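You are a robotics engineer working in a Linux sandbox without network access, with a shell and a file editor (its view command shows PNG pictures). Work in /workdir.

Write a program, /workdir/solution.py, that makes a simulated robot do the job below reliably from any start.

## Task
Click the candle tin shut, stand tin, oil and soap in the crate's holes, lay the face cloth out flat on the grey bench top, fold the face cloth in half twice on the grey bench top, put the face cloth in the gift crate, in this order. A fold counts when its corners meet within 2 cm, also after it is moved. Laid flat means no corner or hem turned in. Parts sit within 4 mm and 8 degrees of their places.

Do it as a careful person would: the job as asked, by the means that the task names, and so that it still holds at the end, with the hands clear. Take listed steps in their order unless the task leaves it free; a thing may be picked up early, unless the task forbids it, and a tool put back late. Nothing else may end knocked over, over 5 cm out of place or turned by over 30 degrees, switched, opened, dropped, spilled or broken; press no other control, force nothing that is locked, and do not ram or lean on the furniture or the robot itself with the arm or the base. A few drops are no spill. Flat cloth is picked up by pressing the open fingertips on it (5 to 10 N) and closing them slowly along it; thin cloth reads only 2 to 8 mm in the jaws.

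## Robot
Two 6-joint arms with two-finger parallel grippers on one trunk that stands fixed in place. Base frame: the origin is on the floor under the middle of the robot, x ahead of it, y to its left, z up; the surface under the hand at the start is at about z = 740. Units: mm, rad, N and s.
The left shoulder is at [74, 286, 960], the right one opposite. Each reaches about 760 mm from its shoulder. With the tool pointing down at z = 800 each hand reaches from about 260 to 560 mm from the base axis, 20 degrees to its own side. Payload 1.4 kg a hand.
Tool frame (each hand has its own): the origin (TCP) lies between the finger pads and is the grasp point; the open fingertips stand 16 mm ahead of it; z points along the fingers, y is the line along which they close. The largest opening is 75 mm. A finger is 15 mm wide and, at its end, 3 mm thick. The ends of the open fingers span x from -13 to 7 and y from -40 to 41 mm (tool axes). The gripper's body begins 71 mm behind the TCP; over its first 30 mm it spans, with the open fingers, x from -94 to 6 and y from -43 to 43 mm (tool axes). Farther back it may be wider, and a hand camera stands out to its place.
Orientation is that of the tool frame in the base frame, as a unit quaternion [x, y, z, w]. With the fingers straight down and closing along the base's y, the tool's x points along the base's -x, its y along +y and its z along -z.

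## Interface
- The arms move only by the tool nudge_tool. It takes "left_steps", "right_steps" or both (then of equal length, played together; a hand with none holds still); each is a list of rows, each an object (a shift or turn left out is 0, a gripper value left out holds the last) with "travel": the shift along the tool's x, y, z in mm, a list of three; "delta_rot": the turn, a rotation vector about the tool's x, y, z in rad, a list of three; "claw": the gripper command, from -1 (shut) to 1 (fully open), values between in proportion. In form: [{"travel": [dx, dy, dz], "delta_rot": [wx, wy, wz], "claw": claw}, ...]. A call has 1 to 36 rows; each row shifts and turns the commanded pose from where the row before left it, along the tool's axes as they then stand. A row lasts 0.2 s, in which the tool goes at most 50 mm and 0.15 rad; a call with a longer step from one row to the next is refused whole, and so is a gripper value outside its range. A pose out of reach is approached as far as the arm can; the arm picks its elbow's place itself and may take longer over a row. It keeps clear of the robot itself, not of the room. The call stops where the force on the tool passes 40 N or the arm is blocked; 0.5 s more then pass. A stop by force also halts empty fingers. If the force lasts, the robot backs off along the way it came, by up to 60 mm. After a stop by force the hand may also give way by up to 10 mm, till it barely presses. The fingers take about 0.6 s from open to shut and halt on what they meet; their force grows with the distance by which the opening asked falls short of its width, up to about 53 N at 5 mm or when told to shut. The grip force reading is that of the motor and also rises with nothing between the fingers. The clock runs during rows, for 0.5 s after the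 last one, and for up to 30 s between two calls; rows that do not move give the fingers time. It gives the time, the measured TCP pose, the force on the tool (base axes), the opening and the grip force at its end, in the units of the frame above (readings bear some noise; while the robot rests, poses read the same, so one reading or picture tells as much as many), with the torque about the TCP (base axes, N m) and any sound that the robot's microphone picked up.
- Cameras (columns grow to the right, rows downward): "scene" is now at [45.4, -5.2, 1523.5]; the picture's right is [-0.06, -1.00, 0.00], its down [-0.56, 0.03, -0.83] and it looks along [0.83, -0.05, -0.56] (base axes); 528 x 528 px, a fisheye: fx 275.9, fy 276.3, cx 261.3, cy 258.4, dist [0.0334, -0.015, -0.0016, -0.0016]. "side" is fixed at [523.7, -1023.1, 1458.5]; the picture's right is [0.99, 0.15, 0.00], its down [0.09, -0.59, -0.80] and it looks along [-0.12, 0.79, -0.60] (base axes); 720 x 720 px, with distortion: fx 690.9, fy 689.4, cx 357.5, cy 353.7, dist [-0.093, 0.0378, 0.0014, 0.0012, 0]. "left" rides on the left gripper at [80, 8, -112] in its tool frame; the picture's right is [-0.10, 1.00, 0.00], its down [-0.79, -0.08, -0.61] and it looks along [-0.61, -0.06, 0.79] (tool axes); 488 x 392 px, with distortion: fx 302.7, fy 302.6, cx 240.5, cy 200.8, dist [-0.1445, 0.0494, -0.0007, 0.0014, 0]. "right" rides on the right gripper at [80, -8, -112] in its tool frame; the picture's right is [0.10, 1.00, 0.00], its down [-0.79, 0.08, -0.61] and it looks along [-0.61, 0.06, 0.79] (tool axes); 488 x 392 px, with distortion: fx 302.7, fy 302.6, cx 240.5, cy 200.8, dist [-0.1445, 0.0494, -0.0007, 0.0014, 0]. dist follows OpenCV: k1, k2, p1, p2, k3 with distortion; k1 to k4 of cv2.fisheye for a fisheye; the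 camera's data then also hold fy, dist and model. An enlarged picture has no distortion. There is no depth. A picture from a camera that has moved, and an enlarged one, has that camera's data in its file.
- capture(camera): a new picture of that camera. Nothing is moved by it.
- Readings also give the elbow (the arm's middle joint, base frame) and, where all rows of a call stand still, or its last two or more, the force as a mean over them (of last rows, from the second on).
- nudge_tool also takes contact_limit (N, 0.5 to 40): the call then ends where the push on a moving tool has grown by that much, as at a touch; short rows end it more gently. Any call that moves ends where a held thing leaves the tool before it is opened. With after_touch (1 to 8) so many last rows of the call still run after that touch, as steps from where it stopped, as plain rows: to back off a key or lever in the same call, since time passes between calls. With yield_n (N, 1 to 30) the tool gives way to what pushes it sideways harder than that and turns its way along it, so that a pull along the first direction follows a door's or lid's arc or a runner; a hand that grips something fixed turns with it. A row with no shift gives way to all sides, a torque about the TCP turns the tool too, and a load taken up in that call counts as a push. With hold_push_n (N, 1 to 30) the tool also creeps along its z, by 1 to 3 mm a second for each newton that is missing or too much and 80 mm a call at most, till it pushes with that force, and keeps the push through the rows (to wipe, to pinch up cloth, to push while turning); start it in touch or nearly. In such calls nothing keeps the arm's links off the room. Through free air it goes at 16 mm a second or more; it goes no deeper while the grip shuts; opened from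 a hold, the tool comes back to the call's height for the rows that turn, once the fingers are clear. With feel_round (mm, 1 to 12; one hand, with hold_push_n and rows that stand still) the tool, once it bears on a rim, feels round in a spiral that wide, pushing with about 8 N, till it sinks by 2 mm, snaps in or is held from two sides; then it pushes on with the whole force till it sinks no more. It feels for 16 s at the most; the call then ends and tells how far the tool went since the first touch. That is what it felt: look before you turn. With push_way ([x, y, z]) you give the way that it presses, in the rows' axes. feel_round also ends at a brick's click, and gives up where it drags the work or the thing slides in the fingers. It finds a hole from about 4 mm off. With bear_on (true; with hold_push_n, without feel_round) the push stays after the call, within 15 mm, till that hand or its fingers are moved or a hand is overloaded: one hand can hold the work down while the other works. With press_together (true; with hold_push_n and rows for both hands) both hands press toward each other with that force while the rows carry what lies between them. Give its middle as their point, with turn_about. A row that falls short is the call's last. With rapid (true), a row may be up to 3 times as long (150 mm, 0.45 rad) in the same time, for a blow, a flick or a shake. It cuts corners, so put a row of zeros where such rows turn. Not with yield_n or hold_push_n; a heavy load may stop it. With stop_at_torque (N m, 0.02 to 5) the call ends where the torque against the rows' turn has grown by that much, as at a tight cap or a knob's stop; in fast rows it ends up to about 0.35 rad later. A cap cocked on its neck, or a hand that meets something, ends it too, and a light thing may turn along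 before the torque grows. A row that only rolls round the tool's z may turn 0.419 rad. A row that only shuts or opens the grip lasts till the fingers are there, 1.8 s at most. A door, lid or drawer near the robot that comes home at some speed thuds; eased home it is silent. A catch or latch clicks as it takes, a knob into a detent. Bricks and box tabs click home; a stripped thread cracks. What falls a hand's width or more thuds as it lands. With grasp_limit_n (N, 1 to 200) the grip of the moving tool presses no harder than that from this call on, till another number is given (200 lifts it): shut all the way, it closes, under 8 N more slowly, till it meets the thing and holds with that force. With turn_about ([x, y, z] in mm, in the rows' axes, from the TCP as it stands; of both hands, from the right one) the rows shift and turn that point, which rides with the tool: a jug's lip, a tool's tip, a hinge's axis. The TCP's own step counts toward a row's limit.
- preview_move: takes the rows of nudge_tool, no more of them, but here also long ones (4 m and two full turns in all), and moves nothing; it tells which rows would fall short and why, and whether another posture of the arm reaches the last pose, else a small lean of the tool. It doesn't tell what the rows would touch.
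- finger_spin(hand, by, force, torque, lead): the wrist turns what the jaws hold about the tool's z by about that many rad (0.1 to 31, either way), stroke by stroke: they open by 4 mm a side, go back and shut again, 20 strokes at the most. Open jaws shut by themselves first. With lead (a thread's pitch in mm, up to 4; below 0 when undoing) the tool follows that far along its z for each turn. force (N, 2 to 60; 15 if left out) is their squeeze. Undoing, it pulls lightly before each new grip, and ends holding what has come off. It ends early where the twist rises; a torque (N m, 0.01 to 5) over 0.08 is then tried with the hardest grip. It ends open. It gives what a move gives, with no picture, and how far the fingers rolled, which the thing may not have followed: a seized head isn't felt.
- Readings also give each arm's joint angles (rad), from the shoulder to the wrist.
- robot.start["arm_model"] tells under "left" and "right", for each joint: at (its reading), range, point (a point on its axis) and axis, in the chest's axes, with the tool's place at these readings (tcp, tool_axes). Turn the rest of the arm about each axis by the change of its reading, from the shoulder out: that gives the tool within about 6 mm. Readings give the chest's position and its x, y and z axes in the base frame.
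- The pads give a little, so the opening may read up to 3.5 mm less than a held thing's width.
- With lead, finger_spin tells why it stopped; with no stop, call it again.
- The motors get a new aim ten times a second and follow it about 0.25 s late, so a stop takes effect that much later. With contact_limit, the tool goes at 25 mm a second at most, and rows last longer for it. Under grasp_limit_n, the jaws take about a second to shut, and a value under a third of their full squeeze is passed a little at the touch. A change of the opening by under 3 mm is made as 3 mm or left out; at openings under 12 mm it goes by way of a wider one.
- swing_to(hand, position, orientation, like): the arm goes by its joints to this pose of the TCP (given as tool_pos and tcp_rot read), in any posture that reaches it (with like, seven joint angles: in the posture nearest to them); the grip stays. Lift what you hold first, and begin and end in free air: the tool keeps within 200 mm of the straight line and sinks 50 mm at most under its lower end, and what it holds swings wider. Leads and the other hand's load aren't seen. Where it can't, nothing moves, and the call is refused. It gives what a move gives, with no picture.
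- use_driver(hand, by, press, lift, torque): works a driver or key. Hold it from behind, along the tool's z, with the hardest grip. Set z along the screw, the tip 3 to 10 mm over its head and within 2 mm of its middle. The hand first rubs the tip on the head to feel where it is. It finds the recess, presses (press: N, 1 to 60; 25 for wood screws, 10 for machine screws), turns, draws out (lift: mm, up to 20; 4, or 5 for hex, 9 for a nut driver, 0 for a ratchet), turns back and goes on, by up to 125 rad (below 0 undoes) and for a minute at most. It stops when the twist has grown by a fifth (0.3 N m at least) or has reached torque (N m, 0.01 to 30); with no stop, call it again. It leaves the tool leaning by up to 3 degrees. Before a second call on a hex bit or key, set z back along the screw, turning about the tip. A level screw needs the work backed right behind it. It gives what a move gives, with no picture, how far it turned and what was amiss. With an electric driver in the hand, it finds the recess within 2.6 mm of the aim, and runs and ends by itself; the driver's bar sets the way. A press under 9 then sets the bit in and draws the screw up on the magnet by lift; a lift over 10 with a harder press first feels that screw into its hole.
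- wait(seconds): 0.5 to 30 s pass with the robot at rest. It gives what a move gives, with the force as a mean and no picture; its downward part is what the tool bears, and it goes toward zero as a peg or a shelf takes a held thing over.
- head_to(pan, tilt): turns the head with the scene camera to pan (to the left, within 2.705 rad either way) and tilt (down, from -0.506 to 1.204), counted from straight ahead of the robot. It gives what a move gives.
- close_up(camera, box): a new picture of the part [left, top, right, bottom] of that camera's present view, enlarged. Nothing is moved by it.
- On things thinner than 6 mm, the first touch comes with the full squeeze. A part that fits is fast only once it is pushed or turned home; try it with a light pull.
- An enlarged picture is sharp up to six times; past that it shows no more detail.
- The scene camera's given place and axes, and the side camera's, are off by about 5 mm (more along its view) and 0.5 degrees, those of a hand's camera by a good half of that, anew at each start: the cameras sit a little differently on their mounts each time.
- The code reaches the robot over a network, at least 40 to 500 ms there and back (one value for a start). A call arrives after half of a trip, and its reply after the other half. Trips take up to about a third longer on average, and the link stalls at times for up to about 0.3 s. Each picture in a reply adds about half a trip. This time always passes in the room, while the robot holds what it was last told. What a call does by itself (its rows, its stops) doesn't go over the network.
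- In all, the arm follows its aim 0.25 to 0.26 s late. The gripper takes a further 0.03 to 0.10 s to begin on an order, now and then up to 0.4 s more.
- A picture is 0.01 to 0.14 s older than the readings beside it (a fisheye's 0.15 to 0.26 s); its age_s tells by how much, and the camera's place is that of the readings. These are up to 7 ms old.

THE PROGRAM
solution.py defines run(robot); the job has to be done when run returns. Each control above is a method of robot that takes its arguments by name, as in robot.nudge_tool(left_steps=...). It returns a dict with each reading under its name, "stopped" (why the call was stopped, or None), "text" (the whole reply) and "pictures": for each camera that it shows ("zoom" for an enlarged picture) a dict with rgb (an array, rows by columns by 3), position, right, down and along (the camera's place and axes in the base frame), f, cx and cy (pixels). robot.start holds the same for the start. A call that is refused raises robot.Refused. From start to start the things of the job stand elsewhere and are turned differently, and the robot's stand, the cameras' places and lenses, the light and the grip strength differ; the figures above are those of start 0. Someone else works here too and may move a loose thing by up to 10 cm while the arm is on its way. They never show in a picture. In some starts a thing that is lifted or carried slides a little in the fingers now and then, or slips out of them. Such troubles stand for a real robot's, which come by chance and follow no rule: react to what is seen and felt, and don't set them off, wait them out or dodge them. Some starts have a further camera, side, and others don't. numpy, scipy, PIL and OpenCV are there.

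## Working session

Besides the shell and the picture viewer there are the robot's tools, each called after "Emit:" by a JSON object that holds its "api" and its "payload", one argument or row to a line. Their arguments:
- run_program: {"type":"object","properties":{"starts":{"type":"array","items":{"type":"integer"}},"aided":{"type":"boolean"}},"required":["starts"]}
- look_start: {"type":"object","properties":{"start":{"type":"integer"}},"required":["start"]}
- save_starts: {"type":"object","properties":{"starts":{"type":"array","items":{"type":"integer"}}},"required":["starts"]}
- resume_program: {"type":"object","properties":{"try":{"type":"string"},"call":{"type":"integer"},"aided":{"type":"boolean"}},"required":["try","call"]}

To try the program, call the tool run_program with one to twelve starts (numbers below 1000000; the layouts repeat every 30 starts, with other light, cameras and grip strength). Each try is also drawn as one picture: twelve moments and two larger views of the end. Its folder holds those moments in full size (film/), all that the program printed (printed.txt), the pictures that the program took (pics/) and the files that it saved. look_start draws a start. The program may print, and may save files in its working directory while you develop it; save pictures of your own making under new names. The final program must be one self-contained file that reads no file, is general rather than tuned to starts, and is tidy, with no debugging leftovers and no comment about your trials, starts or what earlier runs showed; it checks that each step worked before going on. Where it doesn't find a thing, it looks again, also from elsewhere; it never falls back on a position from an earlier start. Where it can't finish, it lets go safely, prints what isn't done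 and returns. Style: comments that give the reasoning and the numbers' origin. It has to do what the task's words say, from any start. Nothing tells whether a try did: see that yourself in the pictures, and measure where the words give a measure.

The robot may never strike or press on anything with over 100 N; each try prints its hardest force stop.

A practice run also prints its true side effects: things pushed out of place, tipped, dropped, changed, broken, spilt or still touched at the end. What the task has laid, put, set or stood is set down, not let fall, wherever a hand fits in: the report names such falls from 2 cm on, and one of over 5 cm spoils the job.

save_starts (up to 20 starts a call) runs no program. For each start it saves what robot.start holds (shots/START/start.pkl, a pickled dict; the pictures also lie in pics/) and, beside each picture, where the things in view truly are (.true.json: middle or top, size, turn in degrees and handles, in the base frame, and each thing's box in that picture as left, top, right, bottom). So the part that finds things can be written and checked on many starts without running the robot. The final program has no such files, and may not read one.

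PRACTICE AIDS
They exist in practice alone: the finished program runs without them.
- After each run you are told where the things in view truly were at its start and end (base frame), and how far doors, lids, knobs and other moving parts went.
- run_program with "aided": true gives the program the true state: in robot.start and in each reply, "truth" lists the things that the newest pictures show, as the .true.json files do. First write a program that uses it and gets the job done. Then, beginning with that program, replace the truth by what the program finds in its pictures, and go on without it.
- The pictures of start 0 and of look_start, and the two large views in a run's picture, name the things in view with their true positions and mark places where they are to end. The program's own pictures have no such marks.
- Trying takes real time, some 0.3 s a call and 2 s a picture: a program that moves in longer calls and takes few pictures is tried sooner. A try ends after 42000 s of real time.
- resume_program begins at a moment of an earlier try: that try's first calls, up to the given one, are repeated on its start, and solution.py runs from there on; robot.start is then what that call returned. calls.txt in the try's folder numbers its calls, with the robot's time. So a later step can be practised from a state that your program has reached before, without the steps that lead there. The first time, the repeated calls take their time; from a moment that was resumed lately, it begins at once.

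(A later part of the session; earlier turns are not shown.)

```bash
cd /workdir; cat src/60_cloth_moves.py src/65_cloth_work.py
```

```text
# ------------------------------------------------------ carrying the cloth
# Most work on the cloth is one kind of move: pinch it, lift it, and draw it down onto a site.
# The pinches ride in a frame whose x points from them to the cloth's body.

# Its place in that frame, at the start and once the cloth hangs, the hand's possible orientations
# in it (each with a cost), and the opening to begin with: 30 mm gathers one layer, 60 mm all.
Pinch = namedtuple("Pinch", "at spread grips opening")
Hold = namedtuple("Hold", "pinch R")
HOVER = 75.0
GRIPPED = 1.2                       # empty jaws read under 1 mm, cloth 2 mm or more
QUARTER = np.pi / 2


def closing_along(line, cost=0.0):
    return [(tool(line + QUARTER), cost), (tool(line - QUARTER), cost)]


def fingertips(T):
    return T[..., :3, 3] + FINGERTIP * T[..., :3, 2]


def reaching(arm, tips, R, free=1.0, swing=0.0, step=0.04):
    """Poses with the fingertips at `tips`, swung outward from the orientation R as the reach needs
    (else by `swing`), and their cost, which is infinite out of reach. Unless `free`, the jaws stay level."""
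    hinge, jaws = at_height(heading(bearing(tips - arm_base(arm.side)) - np.pi / 2), 0), R[..., 1]
    level = jaws * (jaws * hinge).sum(-1, keepdims=True)
    swings = np.arange(-0.32, 1.3, step)
    R = rotmat(unit(level + np.asarray(free)[..., None] * (hinge - level))[..., None, :] * swings[:, None]) @ R[..., None, :, :]
    T = pose(tips[..., None, :] - FINGERTIP * R[..., 2] + 6 * abs(R[..., 2:, 0]) * UP, R)      # the tip is 12 mm wide
    lowest = apply(T, [(100, 0, -105), (-94, 45, -56), (-94, -45, -56)])[..., 2].min(-1)     # camera and body
    cost = np.where((arm.slack(T) > 0.1) & (lowest > TABLE + 18), abs(swings - np.asarray(swing)[..., None]), np.inf)
    return np.take_along_axis(T, cost.argmin(-1)[..., None, None, None], -3)[..., 0, :, :], cost.min(-1)


def stations(frame, rows):
    """Poses from rows of x, height, yaw and the angle by which the fingers point towards +x."""
    x, height, yaw, over = np.array([tuple(row) + (0, 0)[:4 - len(row)] for row in rows], float).T
    return frame[..., None, :, :] @ pose(np.c_[x, 0 * x, height], turn(2, yaw) @ turn(1, -over))


def holding(arm, frames, at, R, free=1.0, swing=0.0, step=0.04):
    """The poses and costs of a hand that rides in the frames."""
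    tips = (frames @ np.concatenate([at_height(at, 0), np.ones(np.shape(at)[:-1] + (1,))], -1)[..., None])[..., :3, 0]
    swing = swing * np.minimum((tips[..., 2] - TABLE) / 250, 1)
    return reaching(arm, tips, frames[..., :3, :3] @ R, free, swing, step)


def downward(arms):
    """Straight down in the tools' axes, as a way to push. Two hands share one."""
    return unit(-sum(arm.T[2, :3] for arm in arms)).tolist()


def free_sites(rig, footprint, run, count=900):
    """Frames on the bench in which the points of `footprint` lie on it, clear of its edges, of
    the things and of the robot's shoulder plate, which would hide them. `run` are points that the
    hanging cloth passes."""
    rng, n = np.random.default_rng(2), 40000
    sites = rig.bench @ pose(at_height(rng.uniform(-BENCH, BENCH, (n, 2)), 0), turn(2, rng.uniform(-np.pi, np.pi, n)))
    sites = sites[np.min([norm(sites[:, :2, 3] - arm_base(side)[:2]) for side in (1, -1)], 0) < 720]
    for points, edge in ((footprint, 14), (run, -25)):
        sites = sites[(BENCH - abs(apply(inv(rig.bench) @ sites, at_height(points, 0))[..., :2])).min((1, 2)) > edge]
    for points, plate in ((footprint, 45), (run, 25)):
        spots = apply(sites, at_height(np.vstack([points, along_loop(np.array(points, float), 30)[0]]), 10))
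        sites = sites[((distance(spots + 120 * UP, OWN_BODY) > plate)
                       & (distance(spots, rig.things() + [rig.wall()]) > 22)).all(-1)]
    return sites[:count]


class Carry:
    """A planned move of the cloth: which hand holds where, and the poses that it goes through."""

    def __init__(self, rig, holds, start, lift, site, lay, swing=0.0, creep=0.0):
        keys = np.concatenate([stations(start, [(0, 8)] + lift), stations(site, lay)])
        pieces = [between(A, B, int(rows_needed(A, B, 22)) + 1) for A, B in zip(keys, keys[1:])]
        self.frames, self.top = np.concatenate(pieces), sum(map(len, pieces[:len(lift) + 1]))
        self.rig, self.holds, self.start, self.site, self.creep = rig, holds, start, site, creep
        progress = np.clip(np.arange(len(self.frames)) / self.top, 0, 1)[:, None]
        free = np.maximum.accumulate(np.clip((self.frames[:, 2, 3] - TABLE - 15) / 60, 0, 1))
        self.tracks, self.down, self.feasible = {}, {}, True
        for arm, (pinch, R) in holds.items():
            at = pinch.at + progress ** 3 * np.subtract(pinch.spread, pinch.at)
            self.tracks[arm], cost = holding(arm, self.frames, at, R, free, swing)
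            # Hands that lean towards each other come in from their own sides.
            at = np.subtract(pinch.at, (creep * pinch.opening / 2, 0)) - np.outer([40, 15, 0], R[:2, 2])
            self.down[arm], reach = holding(arm, stations(start, [(0, HOVER), (0, 35), (0, 0)]), at, R,
                                            np.array([1, 0.3, 0]))
            self.feasible &= np.isfinite(cost.sum() + reach.sum())

    def clear(self):
        """Whether the arms keep clear of everything but the bench."""
        rig = self.rig
        ways = {arm: np.concatenate([self.down[arm], self.tracks[arm][::2], self.tracks[arm][-1:]]) for arm in self.holds}
        for arm, way in ways.items():
            other, solids = rig.other(arm), rig.things() + [rig.wall()]
            beside = ways.get(other, np.broadcast_to(other.rest, way.shape))
            for part, opening in ((slice(3), self.holds[arm].pinch.opening), (slice(3, None), 36.0)):
                if rig.room(arm, way[part], opening, beside[part], solids).min() < 7:
                    return False
        return True

    def pinch(self):
        """Presses the open fingertips on the cloth and closes them along it, as the task says.
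        A miss is tried again, a little wider and firmer."""
        rig, arms = self.rig, list(self.holds)
        for attempt in range(3):
            opening = min(self.holds[arms[0]].pinch.opening + 5 * attempt, WIDE_OPEN)
            push = dict(hold_push_n=(8 if opening < 50 else 9) + attempt)
            rig.move({arm: [self.down[arm][1], shifted(self.down[arm][2], UP * (5 + opening / 7))] for arm in arms},
                     16, opening)
            trace(rig, "down")  #D
            settle = 5
            for _ in range(4):      # cloth that slips under a fingertip may end the call early
                width = max(arm.opening for arm in arms)
                widths = np.r_[np.arange(width - 5, 8, -5), 0]
                closed = np.r_[np.zeros(settle), width - widths, width]
                tracks = {arm: shifted(arm.T, np.outer(self.creep * closed / 2, self.start[:3, 0])) for arm in arms}
                if not rig.play(tracks, [None] * settle + [claw_for(w) for w in widths], push_way=downward(arms), **push):
                    break
                settle = 0
            for arm in arms:  #D
                log("pinch", attempt, opening, arm.name, fmt(arm.T), "off", fingertips(arm.T) - fingertips(self.down[arm][2]), "w", arm.opening, arm.force)  #D
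            arms = [arm for arm in arms if arm.opening < GRIPPED]
            if not arms:
                return
            rig.move({arm: shifted(arm.T, UP * 15) for arm in arms}, 10)
        raise Trouble("the cloth could not be pinched")

    def follow(self, first, last):
        """Goes along a part of the tracks; after a stop, on from the nearest pose. Cloth that one
        hand loses early is put back, so that it keeps its shape."""
        for _ in range(4):
            stopped = self.rig.move({arm: track[first:last] for arm, track in self.tracks.items()}, 30)
            first += np.argmin(sum(norm(track[first:last, :3, 3] - arm.T[:3, 3]) for arm, track in self.tracks.items()))
            lost = [arm.opening < GRIPPED for arm in self.holds]
            if any(lost) and first < self.top:
                self.rig.move({arm: track[first::-1] for arm, track in self.tracks.items()}, 30)
            if all(lost) or any(lost) and first < self.top:
                raise Trouble("the cloth slipped out")
            if not stopped:
                return
        raise Trouble("the cloth could not be carried on")

    def let_go(self, drift=(0, 0, 0), opening=36.0):
        """Opens the fingers while they drift on, apart and up, which draws out what the pinches had gathered."""
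        rig, tracks = self.rig, {}
        for arm in self.holds:
            outward = unit(arm.T[:3, 3] - rig.other(arm).T[:3, 3]) * (1, 1, 0) * (len(self.holds) - 1)
            by = np.array(drift) @ [self.site[:3, 0], outward, UP] + UP * abs(arm.T[2, 1]) * opening / 2
            keys = [arm.T]
            for tips in fingertips(arm.T) + np.array([by, by + 20 * UP, by + HOVER * UP + 20 * outward]):
                T, cost = reaching(arm, tips, keys[-1][:3, :3])
                keys.append(shifted(T, tips - fingertips(T)) if cost < 0.35 else keys[-1])
            tracks[arm] = np.concatenate([between(A, B, n) for A, B, n in zip(keys, keys[1:], (6, 3, 4))])
        rig.play(tracks, [claw_for(w) for w in np.linspace(max(arm.opening for arm in tracks) + 5, opening, 5)])

    def run(self, drift=(0, 0, 0), opening=36.0):
        self.rig.travel({arm: down[0] for arm, down in self.down.items()}, max(h.pinch.opening for h in self.holds.values()))
        try:
            self.pinch()
            trace(self.rig, "pinched")  #D
            self.follow(0, 5)       # a poor pinch fails on the first centimetres
            self.follow(5, len(self.frames))
            trace(self.rig, "laid")  #D
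        finally:
            self.let_go(drift, opening)


def plan_carry(rig, start, pinches, lift, sites, costs, lay, swing=0.0, creep=0.0):
    """The cheapest clear Carry, or None. `lift` is its way up from the frame `start`, `lay` its way
    down onto one of the sites, each of which has a cost of its own."""
    near, far = stations(start, [(0, 0), lift[-1]]), stations(sites, [lay[0], lay[-1]])
    plans = []
    for arms in permutations(rig.arms, len(pinches)):
        choices = []
        for arm, pinch in zip(arms, pinches):
            options = []
            for R, penalty in pinch.grips:
                first = holding(arm, near, pinch.at, R, np.array([0, 1]), swing)[1]
                if np.isfinite(first.sum()):
                    last = holding(arm, far, pinch.spread, R, 1.0, swing, 0.16)[1]
                    options.append((Hold(pinch, R), penalty + first[0] + last @ (0.3, 1)))
            choices.append(options)
        for chosen in product(*choices):
            total = costs + sum(cost for _, cost in chosen)
            if len(arms) == 2:      # the left hand stays on the left, or nearly
                left = np.sign(arms[0].side * pinches[0].at[1])
                across = np.minimum(left * sites[:, 1, 1], left * start[1, 1])
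                total = total + np.where(across < -0.35, np.inf, np.maximum(-across, 0))
            best = np.argsort(total)[:np.isfinite(total).sum()]
            plans += [(total[i], dict(zip(arms, [hold for hold, _ in chosen])), sites[i])
                      for i in best[[k * k for k in range(10) if k * k < len(best)]]]
    for total, holds, site in sorted(plans, key=lambda plan: plan[0])[:60]:
        carry = Carry(rig, holds, start, lift, site, lay, swing, creep)
        if carry.feasible and carry.clear():
            carry.cost = total
            return carry


def cheapest(plans):
    return min(filter(None, plans), key=lambda carry: carry.cost, default=None)


def stroke(rig, spot, by, level, push=2.5):
    """Slides the top layer, which lies `level` above the bench, with the tips of the shut fingers."""
    tips = at_height([spot, spot, spot + by, spot + by], TABLE + level + np.array([55, 3, 3, 55]))
    plans = []
    for arm, swerve in product(rig.arms, np.arange(-1.6, 1.7, 0.4)):
        way, cost = reaching(arm, tips, tool(bearing(tips[0] - arm_base(arm.side)) + swerve))
        if np.isfinite(cost.sum()) and rig.room(arm, way, 0.0, rig.other(arm).rest, rig.things() + [rig.wall()]).min() > 4:
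            plans.append((cost[1] + 0.1 * abs(swerve) + norm(arm.T[:3, 3] - tips[0]) / 3000, arm, way))
    if not plans:
        raise Trouble("no hand can stroke the cloth there")
    _, arm, way = min(plans, key=lambda plan: plan[0])
    rig.travel({arm: way[0]}, 0.0)
    rig.move({arm: way[1]}, 16)
    end = shifted(arm.T, at_height(by, 0))
    track = np.concatenate([[arm.T] * 4, between(arm.T, end, int(norm(by) / 4) + 2), [end]])
    rig.play({arm: track}, hold_push_n=push, push_way=downward([arm]))
    log("stroke", arm.name, "by", by, "went", fingertips(arm.T) - tips[1], arm.force)  #D
    rig.move({arm: [shifted(arm.T, UP * 15), way[3]]}, 15)


# ---------------------------------------------------- laying the cloth flat
SQUARE = [(-15, -150), (285, -150), (285, 150), (-15, 150)]        # the flat cloth, from its held hem


def pair_costs(rig, frames, free):
    """What it costs the two hands to hold a hem that runs through each frame."""
    return sum(np.min([holding(arm, frames, (0, 132 * arm.side), R, free, 0.0, 0.08)[1] for R, _ in closing_along(0)], 0)
               for arm in rig.arms)


def flat_sites(rig):
    """Places for the flat cloth, and their costs: those of folding it there, away from the robot."""
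    sites = free_sites(rig, SQUARE, [(350, -150), (350, 150)], 3000)
    frames = np.array([sites @ pose([135, 0, 0], turn(2, k * QUARTER)) for k in range(4)])
    frames = frames[np.argmax(frames[..., 0, 0], 0), np.arange(len(sites))]
    costs = pair_costs(rig, frames @ pose([-125, 0, 0]), 0.0) + 3 * pair_costs(rig, frames @ pose([115, 0, 0]), 1.0)
    costs += 2 * (1 - frames[:, 0, 0]) + norm(frames[:, :2, 3] - (400, 0)) / 300
    best = np.argsort(costs)[:min(np.isfinite(costs).sum(), 700)]
    if not len(best):
        raise Trouble("there is no room on the bench for the cloth within both hands' reach")
    return sites[best], costs[best]


def corner_spot(corner, hem, reach):
    """Where to pinch a corner, next to its edge `hem`, with fingertips that stand within `reach`."""
    inward = np.array([-hem[1], hem[0]]) * (1 if hem is corner.first else -1)
    if corner.angle < 1.1:          # a narrow tip is simply taken between the fingers
        return corner.xy + (reach + 8) * hem + 12 * inward
    return corner.xy + reach * (hem / np.tan(min(corner.angle, 2.0) / 2) + inward)


def hem_pairs(outline):
    """Pairs of corners with what may be a hem between them, each with its merit. One of them may
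    be turned under: that still opens the cloth far enough to show a better hem."""
    pairs = []
    for a, b in permutations(outline.corners, 2):
        length, edge = norm(b.xy - a.xy), outline.edge(a.index, b.index)
        bow = abs(cross2(edge - a.xy, unit(b.xy - a.xy))).max()
        if CLOTH - 90 < length < CLOTH + 15 and bow < 38:
            merit = np.clip(sorted((a.merit, b.merit)), -1, 2.5) @ (0.6, 0.4)
            pairs.append((merit - bow / 25 - max(CLOTH - 15 - length, 0) / 50, a, b))
    return pairs


def plan_hem_lay(rig, outline, a, b, sites, costs, across=0.2):
    """Both hands take a hem by its corners, let the cloth hang and draw it out over the bench."""
    opening = 38.0 if outline.area > 0.8 * CLOTH ** 2 else 33.0
    spots = [corner_spot(a, a.first, opening / 2 + 5), corner_spot(b, b.second, opening / 2 + 5)]
    start = standing(np.mean(spots, 0), bearing(spots[1] - spots[0]) + QUARTER)
    half = norm(spots[1] - spots[0]) / 2
    # The ridge that a pinch raises takes some cloth; wrinkles in the hem give some back.
    wide = half - 8 + np.clip((CLOTH - norm(b.xy - a.xy)) / 2, 0, 6)
    grips = closing_along(0) + closing_along(QUARTER, across)       # it buckles badly on the bias
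    pinches = [Pinch((0, side * half), (0, side * wide), grips, opening) for side in (1, -1)]
    # The hands travel farther than they sink, so that the cloth is drawn taut behind them.
    lay = [(325, 330), (320, 285), (265, 240), (185, 160), (110, 82), (55, 30), (22, 10), (0, 2)]
    return plan_carry(rig, start, pinches, [(5, 40), (60, 180), (90, 320)],
                      sites, costs + 0.5 * (sites[:, 0, 0] > 0), lay, 0.6)


def plan_corner_lay(rig, corner, home, askew):
    """One hand lets the cloth hang from a corner. Drawn out sideways from there it lies doubled
    along its diagonal, as a triangle with two hems free."""
    inward = unit(corner.first + corner.second)
    start = standing(corner.xy + 29 * inward, bearing(inward))
    grips = closing_along(QUARTER, askew) + closing_along(QUARTER / 2, 0.5) + closing_along(-QUARTER / 2, 0.5)
    plans = []
    for side in (1, -1):        # the side of the track on which the triangle's apex comes to lie
        sites = free_sites(rig, [(-20, 0), (255, 125 * side), (385, -135 * side)], [(440, -70), (440, 70)], 3000)
        costs = norm(apply(sites, [(200, 0, 0)])[:, 0, :2] - home) / 100 + 1 - side * sites[:, :2, 1] @ unit(home)
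        best, yaw = np.argsort(costs)[:200], -side * QUARTER
        lay = [(420, 410, yaw), (420, 350, yaw), (330, 220, yaw), (220, 110, 0.9 * yaw), (100, 35, 0.7 * yaw), (0, 8, 0.5 * yaw)]
        plans.append(plan_carry(rig, start, [Pinch((0, 0), (0, 0), grips, 36.0)],
                                [(5, 40), (60, 200), (100, 400)], sites[best], costs[best], lay))
    return cheapest(plans)


def smooth_corners(rig, outline):
    """Strokes the ends of the shortest hem apart, where pinches have left it wrinkled."""
    k = np.argmin(outline.sides)
    points = np.roll(outline.rim[outline.quad], -k, 0)
    for corner, other, beyond in (points[[0, 1, 3]], points[[1, 0, 2]]):
        out = unit(corner - other)
        stroke(rig, corner - 14 * out + 12 * unit(beyond - corner), out * ((CLOTH - outline.sides[k]) / 2 + 4), LAYER)


def lay_flat(rig, rng):
    """Lays the cloth out again and again until it is seen to lie flat: by a hem if one shows, else
    by a corner. A little chance in the choice keeps it from repeating a move that leads nowhere."""
    sites, costs = flat_sites(rig)
    home, last, stuck, area = apply(sites[0], (135, 0, 0))[:2], np.zeros(2), 0, 0.0
    smoothed = missed = False
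    for _ in range(16):
        outline = look_at_cloth(rig)
        if outline.lies_flat():
            return outline
        budget()  #D
        smoothed = not smoothed and outline.lies_flat(40)
        stuck = stuck + 1 if abs(outline.area - area) < 0.08 * CLOTH ** 2 else 0
        area, carry = outline.area, None
        try:
            if smoothed:
                smooth_corners(rig, outline)
                continue
            pairs = [(merit + rng.normal(0, 0.1 + 0.2 * min(stuck, 2)), a, b) for merit, a, b in hem_pairs(outline)]
            for merit, a, b in sorted(pairs, key=lambda pair: -pair[0])[:4]:
                if carry is None and merit > -1.3 and (stuck < 2 or area > 0.8 * CLOTH ** 2):
                    carry = plan_hem_lay(rig, outline, a, b, sites, costs)
                    log("hem", a.xy, b.xy, merit, bool(carry))  #D
            # Hung from any point, the cloth's lowest point is a real corner: so the far end comes next.
            for corner in sorted(outline.corners, key=lambda c: rng.normal(0, 0.2) - c.merit + 2 * (norm(c.xy - last) < 60))[:5]:
                if carry is None:
                    carry, stuck = plan_corner_lay(rig, corner, home, 1.0 * missed), 0
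                    log("corner", corner.xy, corner.merit, bool(carry))  #D
            if carry is None:
                break
            log_carry(carry)  #D
            carry.run((0, 14, 0))
            last, missed = carry.site[:2, 3], False
        except Trouble as trouble:
            log("trouble", trouble)  #D
            missed = not missed
    raise Trouble("the cloth would not lie flat")


# -------------------------------------------------------- folding the cloth

def middle_of(edge):
    return edge[np.argmin(abs(norm(edge - edge[0]) - norm(edge - edge[-1])))]


def tilted_along(line):
    """Grips whose jaws close along a line, at several tilts; the carry keeps the one it begins with."""
    return [(tool(line + way, tilt), 0.4 * abs(tilt)) for way in (QUARTER, -QUARTER) for tilt in (0, 0.25, 0.5, 0.7)]


def plan_flip(rig, edge, goal, pinches, inset, short, level, lean=0.0, creep=0.0, peak=0.4):
    """Lifts an edge over to a goal. Both are frames whose x points along the carry."""
    opening = pinches[0].opening
    start, site = edge @ pose([inset + creep * opening / 2, 0, 0]), goal @ pose([-short, 0, 0])
    span = norm(site[:2, 3] - start[:2, 3])
    lift = [(0.1 * span, 30), (0.28 * span, 0.72 * peak * span), (0.5 * span, peak * span)]
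    lay = [(-0.28 * span, 0.72 * peak * span + level / 2, 0, -lean / 2), (-0.1 * span, level + 25, 0, -lean), (0, level, 0, -lean)]
    return plan_carry(rig, start, pinches, lift, site[None], np.zeros(1), lay, 0.0, creep)


def edge_frame(left, right):
    return standing((left + right) / 2, bearing(left - right) - QUARTER)


def plan_first_fold(rig, corners, aside=0.0, skew=0.0, opening=36.0, inset=13.0, short=30.0, level=18.0, **options):
    """`corners` run anticlockwise from the left end of the hem that is taken."""
    a, b, c, d = corners
    half = norm(a - b) / 2 - 16
    pinches = [Pinch((0, y * half), (0, y * half), tilted_along(0), opening) for y in (1, -1)]
    goal = edge_frame(d, c) @ pose([0, aside, 0], turn(2, skew))
    return plan_flip(rig, edge_frame(a, b), goal, pinches, inset, short, level, **options)


def plan_second_fold(rig, ends, inside=65.0, opening=48.0, inset=18.0, short=40.0, level=30.0, **options):
    """`ends` holds the open corner and the folded one of the end that is taken, then of the other."""
    way, frames = bearing(ends[2] + ends[3] - ends[0] - ends[1]), []
    for corner, folded in (ends[:2], ends[2:]):
        along = unit(folded - corner)
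        frames.append(standing(corner + inside * along, way + wrap(bearing(along) + QUARTER - way, np.pi)))
    return plan_flip(rig, *frames, [Pinch((0, 0), (0, 0), tilted_along(0), opening)], inset, short, level, **options)
```

```bash
cd /workdir; for f in dev/debug.py dev/common.py dev/fx.py dev/bx.py dev/c9.py dev/dry.py dev/mock.py dev/build.py dev/b1.py dev/t3.py; do echo "#### $f"; cat $f; done
```

```text
#### dev/debug.py

# ---- development only
import os, pickle, time, traceback
np.set_printoptions(precision=1, suppress=True, linewidth=190)
DEBUG = {'n': 0, 'rig': None, 'show': True, 'dir': '.', 'ims': None}
def now():
    return DEBUG['rig'].time if DEBUG['rig'] is not None else 0.0
def log(*a):
    line = '%6.1f ' % now() + ' '.join('%.2f' % x if isinstance(x, (float, np.floating)) else str(x) for x in a)
    if DEBUG['rig'] is None: print(line)
    else: open('log.txt', 'a').write(line + '\n')
def save_image(im, name):
    DEBUG['n'] += 1
    if DEBUG['ims'] is not None: DEBUG['ims'].append(im); return
    os.makedirs(DEBUG['dir'] + '/dbg', exist_ok=True)
    cv2.imwrite('%s/dbg/%03d_%s.jpg' % (DEBUG['dir'], DEBUG['n'], name.replace(' ', '_')), im[..., ::-1], [cv2.IMWRITE_JPEG_QUALITY, 90])
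def show(view, points, name, note=''):
    if not DEBUG['show']: return
    im = view.rgb.astype(np.uint8).copy()
    for p in np.clip(view.pixels(points), -1e4, 1e4).reshape(-1, 2): cv2.circle(im, (int(p[0] * 8), int(p[1] * 8)), 5, (0, 255, 255), -1, cv2.LINE_AA, 3)
    cv2.putText(im, '%s %s t=%.0f' % (name, '%.2f' % note if isinstance(note, (float, np.floating)) else note, now()), (4, 14), 0, 0.45, (255, 255, 0), 1, cv2.LINE_AA)
    save_image(im, name)
def fmt(T):
    return '%s %s' % (T[:3, 3], np.degrees(tool_angles(T[:3, :3])) if T[2, 2] < 0.2 else np.degrees([yaw_of(T), lean_of(T)]))
def true_thing(T, name):
    for t in T or []:
        if t['name'].endswith(name) and 'centre' in t: return t
STATE = None
class Counted:
    def __init__(s, r): s._r = r; s.start = r.start; s.Refused = r.Refused; s.n = STATE['n'] if STATE else 0
    def __getattr__(s, k):
        f = getattr(s._r, k)
        def g(**kw):
            s.n += 1; return f(**kw)
        return g
def all_things(): return {t.name: t for t in (CRATE, LID, OPEN_TIN, TIN, OIL, SOAP)}
def checkpoint(rig, tag, **extra):
    """Call right after a call that gives readings."""
    if not hasattr(rig.robot, 'n'): return
    hp = dict(rig.head_picture); hp['rgb'] = np.zeros((1, 1, 3), np.uint8)
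    S = dict(n=rig.robot.n, arms=[dict(a.__dict__, held=a.held.name if a.held else None) for a in rig.arms], head_error=rig.head_error, bench=rig.bench,
             places={k.name: v for k, v in rig.places.items()}, cloth=rig.cloth, head_picture=hp, extra=extra, time=rig.time,
             more={k: v for k, v in rig.__dict__.items() if k in ('crate_home',)})
    pickle.dump(S, open('state_%s.pkl' % tag, 'wb')); log('CHECKPOINT', tag, 'call', rig.robot.n)
def restore(robot):
    rig = Rig.__new__(Rig); S = STATE; rig.robot = robot; rig.arms = []
    for d in S['arms']:
        a = Arm.__new__(Arm); a.__dict__.update(d); a.held = all_things().get(d['held']); rig.arms.append(a)
    rig.head_error, rig.bench, rig.cloth, rig.head_picture, rig.time = S['head_error'], S['bench'], S['cloth'], S['head_picture'], S['time']
    rig.head_picture['rgb'] = np.zeros((528, 528, 3), np.uint8); rig.__dict__.update(S.get('more', {}))
    rig.places = {all_things()[k]: v for k, v in S['places'].items()}; rig.truth = None; rig.start = robot.start; DEBUG['rig'] = rig
    rig.__dict__.update(S['extra'].get('attrs', {}))
    return rig
SIDE_CAM = {}
def side_shot(rig, point, half, name='side'):
    if 'pic' not in SIDE_CAM: SIDE_CAM['pic'] = rig.picture('side')
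    v = View(SIDE_CAM['pic'], camera_pose(SIDE_CAM['pic']))
    pic = rig.picture('side', v.box(np.asarray(point, float), half)); show(View(pic, camera_pose(pic)), np.zeros((0, 3)), 's_' + name)
def gauge(rig):
    if 'tc' not in DEBUG: DEBUG['tc'] = STATE['extra'].get('tc') if STATE else true_thing(rig.start.get('truth'), 'crate')
    tc = true_thing(rig.truth, 'crate') or DEBUG['tc']
    return rig.places[CRATE] @ inv(standing(tc['centre'], np.radians(tc['yaw']))) if tc else np.eye(4)
def true_corners(rig):
    t = true_thing(rig.truth, 'cloth')
    return apply(gauge(rig), t['own_corners']) if t else np.zeros((0, 3))
def trace(rig, tag):
    log(tag, [a.opening for a in rig.arms], np.round(true_corners(rig) - [0, 0, 740]).astype(int).tolist())
def draw_outline(o, size=390, C=(), note=''):
    half = max(norm(o.rim - o.centre).max() + 15, 130); cell = 2 * half / size
    im, grid = plan_view(o.view, o.view.rgb, o.centre, half, cell, TABLE + 3); im = np.ascontiguousarray(im[::-1, ::-1]).astype(np.uint8)
    P = lambda p: tuple(int(v) for v in (o.centre + half - np.asarray(p)[:2])[::-1] / cell)
    for p in o.rim[::2]: cv2.circle(im, P(p), 0, (0, 255, 255))
    for c in o.corners:
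        if c.merit < -1.5: continue
        cv2.line(im, P(c.xy), P(c.xy + 20 * c.first), (0, 255, 0)); cv2.line(im, P(c.xy), P(c.xy + 20 * c.second), (0, 255, 0))
        q = np.clip(P(c.xy - 6 * (c.first + c.second)), (0, 10), size - 30); cv2.putText(im, '%.1f' % c.merit, tuple(map(int, q)), 0, .5, (255, 255, 255), 1, cv2.LINE_AA)
    for p in C: cv2.circle(im, P(p), 3, (0, 0, 255), -1)
    cv2.putText(im, note, (4, size - 6), 0, .55, (255, 255, 0), 1, cv2.LINE_AA)
    return im
def show_cloth(rig, o):
    C = true_corners(rig); t = true_thing(rig.truth, 'cloth') or {}
    log('CLOTH area %.2f' % (o.area / CLOTH ** 2), 'sides', o.sides.round(), 'true', t.get('lies_open'), norm(C - np.roll(C, -1, 0))[:4].round(), t.get('top_z'))
    save_image(draw_outline(o, 390, C, 't=%.0f a=%.2f' % (now(), o.area / CLOTH ** 2)), 'cloth')
    v = o.view; pickle.dump(dict(rgb=v.rgb.astype(np.uint8), f=v.focal[0], cx=v.centre[0] + .5, cy=v.centre[1] + .5, T=v.T, bench=rig.bench, crate=rig.places[CRATE], C=C, truth=t), open('dbg/%03d_cloth.pkl' % DEBUG['n'], 'wb'))
def variant(tag):
    """A number of its own for each of several tries that run at once."""
    os.makedirs('/workdir/dev/locks', exist_ok=True)
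    for k in range(1000):
        try: os.mkdir('/workdir/dev/locks/%s_%d' % (tag, k)); return k
        except FileExistsError: pass
WALL0 = time.time()
def wall(): return time.time() - WALL0
class Timeout(BaseException): pass
def budget():
    if wall() > DEBUG.get('wall', 1e9): raise Timeout()
def log_carry(c):
    log('carry', [(a.name, np.degrees(tool_angles(h.R))[:2].round().tolist()) for a, h in c.holds.items()], fmt(c.start), '->', fmt(c.site), c.cost, 'rows', len(c.frames))
#### dev/common.py
def place_items(rig):
    G=gauge(rig)
    for n,th in (('candle tin',OPEN_TIN),('bottle',OIL),('cube',SOAP),('lid',LID)):
        t=true_thing(rig.start['truth'],n)
        if t: rig.places[th]=G@standing(t['centre'],np.radians(t['yaw']))
def cp(rig,tag,**kw): rig.park(); rig.note(rig.robot.wait(seconds=.5)); gauge(rig); checkpoint(rig,tag,tc=DEBUG['tc'],**kw)
def ints(a): return np.round(a).astype(int).tolist()
def stack(rig,order,axes):
    C=true_corners(rig)[order]; P=(C[:,:2]-C[0,:2])@np.array(axes).T
    return ints(np.c_[P,C[:,2]-740]),'SPREAD %.0f'%norm(P[:,None]-P).max()
#### dev/fx.py
def save_view(rig,v,name,**kw):
    save_image(v.rgb.astype(np.uint8),name)
    pickle.dump(dict(rgb=v.rgb.astype(np.uint8),focal=v.focal,centre=v.centre,radial=v.radial,tangential=v.tangential,T=v.T,bench=rig.bench,crate=rig.places[CRATE],C=true_corners(rig),arms=[a.T for a in rig.arms],**kw),open('dbg/%03d_%s.pkl'%(DEBUG['n'],name),'wb'))
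def trace(rig,tag):
    if 'frame' in DEBUG:
        F,order,name=DEBUG['frame']; arms=DEBUG.get('arms',[])
        log('  T',name,tag,[a.opening for a in arms],ints(apply(inv(F),true_corners(rig)[order])),[ints(apply(inv(F),fingertips(a.T))) for a in arms])
        if tag in ('laid','pinched') and name!='re':
            save_view(rig,rig.close_view(F[:3,3],200 if name=='f1' else 130),name+'_head_'+tag,F=F)
            if tag=='laid':
                for a in arms: save_view(rig,rig.hand_view(a),name+'_hand_'+tag,F=F)
def strip_ends(o,way,side):
    k=np.argmax([(middle_of(e)-o.centre)@way for e in o.edges]); r,l,nl,nr=np.roll(o.rim[o.quad],-k,0)
    return np.array([l,nl,r,nr] if side>0 else [r,nr,l,nl])
def near_first(o):
    return np.roll(o.rim[o.quad],-np.argmin([middle_of(e)[0] for e in o.edges]),0)
def go(rig,cy,F,order,name,*args):
    log_carry(cy); DEBUG['frame']=(F,order,name); DEBUG['arms']=sorted(cy.holds,key=lambda a:-a.side); trace(rig,'before')
    try: cy.run(*args); o=look_at_cloth(rig); trace(rig,'after')
    finally: del DEBUG['frame']
    return o
def fold1(rig,o,drift=(12,3,4),**P):
    Q=near_first(o); a,b,c,d=Q; cy=plan_first_fold(rig,Q,**P)
    C=true_corners(rig); idx=[int(np.argmin(norm(C[:,:2]-q))) for q in Q]; ia,ib,ic,id_=idx
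    log('outline err',ints(Q-C[idx,:2])); F=edge_frame(d,c); o=go(rig,cy,F,idx,'f1',drift)
    C=apply(inv(F),true_corners(rig)); log('RES1',P,'L',ints(C[ia]-C[id_]),'R',ints(C[ib]-C[ic]),'sides',ints(o.sides))
    return o,cy.site[:2,0],idx
def axes_frame(p,axes): return pose(at_height(p,740),np.array([np.r_[axes[0],0],np.r_[axes[1],0],UP]).T)
def fold2(rig,o,way,idx,side,drift=(12,0,4),release=44.,**P):
    ia,ib,ic,id_=idx; order=[ic,ib,ia,id_] if side>0 else [id_,ia,ib,ic]; ends=strip_ends(o,way,side)
    cy=plan_second_fold(rig,ends,**P); axes=[cy.site[:2,0],cy.site[:2,1]*np.sign(cy.site[:2,1]@way)]
    F=axes_frame(ends[2],axes); log('ends',ints(apply(inv(F),at_height(ends,740))[:,:2])); o=go(rig,cy,F,order,'f2',drift,release)
    log('RES2',P,*stack(rig,order,axes),'sides',ints(o.sides))
    return o,order,axes
def plan_shift(rig,o,axes,over=0.,inside=8,opening=60.,aside=0.):
    end,side=axes; mids=[middle_of(e) for e in o.edges]; mid=lambda w:mids[np.argmax([(m-o.centre)@w for m in mids])]
    L=125; p=mid(-end); way=unit(mid(end)-p); p=p+inside*way+aside*side
    sites=free_sites(rig,[(-40,-100),(170,-100),(170,100),(-40,100)],[(180,-85),(180,85)],3000)
    costs=norm(apply(sites,[(70,0,0)])[:,0,:2]-(430,0))/100; b=np.argsort(costs)[:200]
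    lay=[(L+15,L+60),(L+12,L+20),(.8*L,.88*L,0,.3*over),(.48*L,.56*L,0,.7*over),(.2*L,40,0,over),(0,20,0,over)]
    return plan_carry(rig,standing(p,bearing(way)),[Pinch((0,0),(0,0),tilted_along(0),opening)],[(5,50),(40,130),(60,L+70)],sites[b],costs[b],lay)
def relay(rig,o,order,axes,**P):
    cy=plan_shift(rig,o,axes,**P); F=axes_frame(cy.start[:2,3],axes); new=[(cy.site@inv(cy.start))[:2,:2]@a for a in axes]
    old=globals()['trace']
    def tr(rig,tag): log('  S',tag,[a.opening for a in cy.holds],*stack(rig,order,axes if tag in ('before','pinched') else new))
    globals()['trace']=tr
    try: o=go(rig,cy,F,order,'re',(-8,0,4),50.)
    finally: globals()['trace']=old
    log('RES3',P,*stack(rig,order,new),'sides',ints(o.sides)); return o,new
#### dev/bx.py
def leaned(theta): return [tool(-QUARTER,0,theta),tool(QUARTER,0,-theta)]
def end_frame(rig,order,axes,inside):
    C=true_corners(rig)[order][:,:2]; end,side=axes; P=(C-C[0])@np.array(axes).T
    return standing(C[0]+P[:,0].max()*end+(P[:,1].mean()-inside)*side,bearing(-end))
def at_low(F,R,theta,w,x,z):
    u=np.array([np.cos(theta),0,np.sin(theta)]); tips=np.array([x,0,z])+(w/2+3)*u
    return F@pose(tips-FINGERTIP*R[:,2],R)
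def rep(rig,tag,F,order,arm):
    log('  B',tag,arm.opening,ints(apply(inv(F),true_corners(rig)[order])),'tips',ints(apply(inv(F),fingertips(arm.T))),arm.force)
def shots(rig,arm,F,tag,side=True):
    show(rig.hand_view(arm),np.zeros((0,3)),'hand_'+tag); p=fingertips(arm.T)
    show(rig.close_view(p,140),np.zeros((0,3)),'head_'+tag)
    if side and 'side' in DEBUG.get('cams',['side']):
        try: side_shot(rig,p,150,tag)
        except Exception: DEBUG['cams']=[]
def scoop(rig,order,axes,theta=1.05,w=50.,slide=40.,inside=65.,push=2.,pics=True):
    F=end_frame(rig,order,axes,inside); best=None
    for arm,R in product(rig.arms,leaned(theta)):
        T=np.array([at_low(F,R,theta,w,x,z) for x,z in ((-30,70),(-12,5),(slide,0),(90,200),(170,170))]); s=arm.slack(T).min(); room=rig.room(arm,T,w,rig.other(arm).rest,rig.things()+[rig.wall()]).min()
        log('option',arm.name,s,room)
        if room>5 and (best is None or s>best[0]): best=(s,arm,R,T)
    s,arm,R,T=best; A=lambda x,z,w_=w:at_low(F,R,theta,w_,x,z)
    rig.travel({arm:T[0]},w); rig.move({arm:T[1]},16); rep(rig,'down',F,order,arm)
    track=np.concatenate([[arm.T]*6,between(arm.T,shifted(arm.T,F[:3,0]*(slide+12)),12)])
    rig.play({arm:track},hold_push_n=push,push_way=downward([arm])); rep(rig,'slid',F,order,arm)
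    if pics: shots(rig,arm,F,'slid')
    rig.still([arm],[claw_for(x) for x in np.r_[np.arange(w-6,8,-6),0]]); rep(rig,'shut',F,order,arm)
    rig.move({arm:shifted(arm.T,UP*30)},12); rep(rig,'up',F,order,arm)
    if pics: shots(rig,arm,F,'up')
    if arm.opening>GRIPPED:
        rig.move({arm:[A(70,120,12),A(150,200,12)]},25); rep(rig,'hung',F,order,arm)
        if pics: shots(rig,arm,F,'hung')
        rig.move({arm:[A(x+slide,z,12) for x,z in ((135,140),(100,110),(60,70),(25,35),(0,12))]},22); rep(rig,'laid',F,order,arm)
    T0=arm.T; low=shifted(A(slide,2),0); 
    rig.play({arm:np.concatenate([between(T0,low,6),between(low,A(-25,4),6),between(A(-25,4),A(-40,70),3)])},[claw_for(x) for x in np.linspace(arm.opening+5,w,6)])
    rep(rig,'after',F,order,arm); o=look_at_cloth(rig); log('RESB',theta,*stack(rig,order,axes),'sides',ints(o.sides))
#### dev/c9.py
def cycle(rig,o,rng,n):
    a,b,c,d=near_first(o); ml,mr=(a+d)/2,(b+c)/2; pl={s:plan_second_fold(rig,np.array([d,ml,c,mr] if s>0 else [c,mr,d,ml]),short=70.) for s in (1,-1)}
    side=min(pl,key=lambda s:pl[s].cost if pl[s] else 99)
    o,way,idx=fold1(rig,o,aside=-8.*side,short=52.); cp(rig,'half%d'%n,way=way,idx=idx,side=side)
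    o,order,axes=fold2(rig,o,way,idx,side,short=70.,inside=float(rng.choice([50,70]))); cp(rig,'quarter%d'%n,order=order,axes=axes)
    for rep in range(2):
        budget(); C=true_corners(rig)[order][:,:2]
        if norm(C[:,None]-C).max()>45: break
        o,axes=relay(rig,o,order,axes,inside=float(rng.choice([4,14])),opening=float(rng.choice([52,64])))
def run(robot):
    DEBUG['wall']=2700
    rig=Rig(robot); survey(rig); place_items(rig); cp(rig,'cal'); rng=np.random.default_rng(variant('c9'))
    for n in range(4):
        o=lay_flat(rig,rng); cp(rig,'flat%d'%n); DEBUG['wall']=3300
        try: cycle(rig,o,rng,n)
        except Exception: log(traceback.format_exc())
        DEBUG['wall']=2700
#### dev/dry.py
# dry run of solution.py with a kinematic robot: dry.py RUN_DIR CLOTH_PKL_INDEX ; pictures are stubs
import sys,os,glob,pickle,numpy as np
os.makedirs('/tmp/dry',exist_ok=True); os.chdir('/tmp/dry'); open('log.txt','w')
G={'__name__':'x'}; exec(open('/workdir/solution.py').read(),G); globals().update(G)
run_dir='/workdir/runs/'+sys.argv[1]; P=pickle.load(open(sorted(glob.glob(run_dir+'/dbg/*cloth.pkl'))[int(sys.argv[2])],'rb'))
class Refused(Exception): pass
class Robot:
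    Refused=Refused
    def __init__(s):
        s.T={a['name']:a['read'].copy() for a in STATE['arms']}; s.w={n:75. for n in s.T}; s.t=STATE['time']; s.start=s.reply()
    def reply(s):
        r=dict(time_s=s.t,stopped=None,text='',truth=[P['truth']] if P['truth'] else [])
        for n,T in s.T.items(): r.update({n+'_tool_pos':T[:3,3].tolist(),n+'_tcp_rot':Rotation.from_matrix(T[:3,:3]).as_quat().tolist(),n+'_grip_width':s.w[n],n+'_force':[0,0,0],n+'_finger_force':0})
        return r
    def wait(s,seconds): s.t+=seconds; return s.reply()
    def nudge_tool(s,**kw):
        L=[len(kw[n+'_steps']) for n in s.T if n+'_steps' in kw]; assert len(set(L))==1 and 1<=L[0]<=36,L
        for n in s.T:
            for r in kw.get(n+'_steps',[]):
                d,w=np.array(r.get('travel',(0,0,0)),float),np.array(r.get('delta_rot',(0,0,0)),float)
                assert norm(d)<=50 and norm(w)<=.15,('row',d,w); s.T[n]=s.T[n]@pose(d,rotmat(w))
                if 'claw' in r: assert -1<=r['claw']<=1; s.w[n]=max((r['claw']+1)*37.5,8)
                q=inverse(1 if n=='left' else -1,s.T[n]); sl=np.minimum(q-JOINT_RANGE[:,0],JOINT_RANGE[:,1]-q).min()
                if sl<-.02: print('  out of reach',n,s.T[n][:3,3],round(sl,2))
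        s.t+=L[0]*.2+.9; return s.reply()
view=View(dict(rgb=P['rgb'],f=P['f'],cx=P['cx'],cy=P['cy']),P['T'],P['bench'])
G['Rig'].overview=lambda s:view; G['Rig'].close_view=lambda s,p,h:view; G['Rig'].hand_view=lambda s,a,box=None:view; G['side_shot']=lambda *a:0
G['run'](Robot()); print(open('log.txt').read())
#### dev/mock.py
__name__='x'
exec(open('/workdir/dev/layouts.py').read())
def mock_rig(s,items=False):
    S=pickle.load(open(f'/workdir/shots/{s}/start.pkl','rb'))
    class R: start=S
    rig=Rig(R); DEBUG['rig']=None; l=layout(s); rig.bench=l['bench']
    rig.places={k:v for k,v in l.items() if isinstance(k,Thing) and (items or k is CRATE)}
    if not items:
        for th in (TIN,OIL,SOAP): rig.places[th]=l[CRATE]@pose([*HOLES[th.name],5])
    for a in rig.arms: a.read=a.rest
    return rig,l
#### dev/build.py
import sys,glob,re
final='--final' in sys.argv
src=''.join(open(f).read() for f in sorted(glob.glob('/workdir/src/*.py')))
if final:
    src=''.join(l for l in src.splitlines(True) if not l.rstrip().endswith('#D'))
else:
    src+='\n'+open('/workdir/dev/debug.py').read()
    for f in sys.argv[1:]:
        if f.endswith('.pkl'): src+='\nSTATE=pickle.loads(%r)\n'%open(f,'rb').read()
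        elif not f.startswith('--'): src+='\n'+open(f).read()
if not final and '\ndef run(' in src:
    src+='''
_run = run
def run(robot):
    try: _run(Counted(robot))
    except Timeout: log("TIMEOUT")
    except Exception:
        log(traceback.format_exc()); print('CRASH', ' | '.join(l.strip() for l in traceback.format_exc().splitlines()[-7:] if '~~' not in l and '^^' not in l))
'''
out='/workdir/dev/sol.py' if '--lib' in sys.argv else '/workdir/solution.py'
open(out,'w').write(src.rstrip()+'\n'); compile(src,out,'exec'); print(out,len(src.splitlines()),'lines')
#### dev/b1.py
def run(robot):
    rig=restore(robot); E=STATE['extra']; rig.note(rig.robot.wait(seconds=.5)); o=look_at_cloth(rig)
    log(*stack(rig,E['order'],E['axes']))
    scoop(rig,E['order'],E['axes'])
#### dev/t3.py
exec(open('/workdir/dev/mock.py').read()); exec(open('/workdir/dev/common.py').read()); exec(open('/workdir/dev/c8.py').read())
class Fake(Outline):
    def __init__(s,P):
        P=np.asarray(P)[:,:2]; P=P if cross2(P[1]-P[0],P[2]-P[1])>0 else P[::-1]; s.rim=along_loop(P,2.)[0]; s.centre=P.mean(0); s.area=abs(cross2(P,np.roll(P,-1,0)).sum())/2
import sys
items=len(sys.argv)>2; log=lambda *a:0
for s in eval(sys.argv[1]):
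    rig,l=mock_rig(s,items); t=[time.time()]; out=[]
    def step(c,name):
        t.append(time.time()); out.append('%s %s(%.1fs)'%(name,'%.1f@%d,%d/%d %s'%(c.cost,*c.site[:2,3],np.degrees(yaw_of(c.site)),''.join(a.name[0] for a in c.holds)) if c else None,t[-1]-t[-2]))
        if not c: raise Trouble('')
        rig.travel({a:d[0] for a,d in c.down.items()},40.)
        for a in c.holds: a.read=c.down[a][2]
        c.pinch()
        for a in c.holds: a.read=c.tracks[a][-1]
        c.let_go((18,0,4))
        rig.park(); t.append(time.time()); return c
    def play(tracks,claws=None,**k):
        for a,tr in tracks.items():
            a.read=tr[-1]; assert claws is None or len(claws)<=len(tr)
    rig.play=play
    try:
        sites,costs=flat_sites(rig); home=apply(sites[0],(135,0,0))[:2]
        C=np.array(l['cloth']['own_corners']); d=bearing(np.array(l['cloth']['centre'])-C[2])
        c=step(plan_corner_lay(rig,Corner(C[2,:2],heading(d-.78),heading(d+.78),1.57,1,0),home,0),'corner')
        side=1 if abs(wrap(yaw_of(c.frames[-1])-yaw_of(c.site)+.78))<.1 else -1
        P=apply(c.site,at_height([(-20,0),(255,125*side),(385,-135*side)],0))[:,:2]; P=P[::-1] if side==1 else P
        K=[Corner(P[i],unit(P[(i+1)%3]-P[i]),unit(P[i-1]-P[i]),[.8,1.57,.8][i],1,0) for i in range(3)]
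        c=step(cheapest(plan_hem_lay(rig,Fake(P),K[i],K[i+1],sites,costs) for i in ((0,1) if side==1 else (1,0))),'hem')
        o=Fake(apply(c.site,at_height(SQUARE,0))); Q=o.rim[o.quad]; k=np.argmin([middle_of(e)[0] for e in o.edges]); Q=np.roll(Q,-k,0); a,b,c_,d=Q
        c=step(plan_first_fold(rig,Q,creep=1.),'f1'); way=c.site[:2,0]
        o=Fake([d,(a+d)/2,(b+c_)/2,c_])
        c=step(cheapest(plan_second_fold(rig,strip_ends(o,way,sd),creep=1.,lean=.5) for sd in (1,-1)),'f2')
    except Trouble as e: out.append('TROUBLE %s'%e)
    print(s,*out,flush=True)
```

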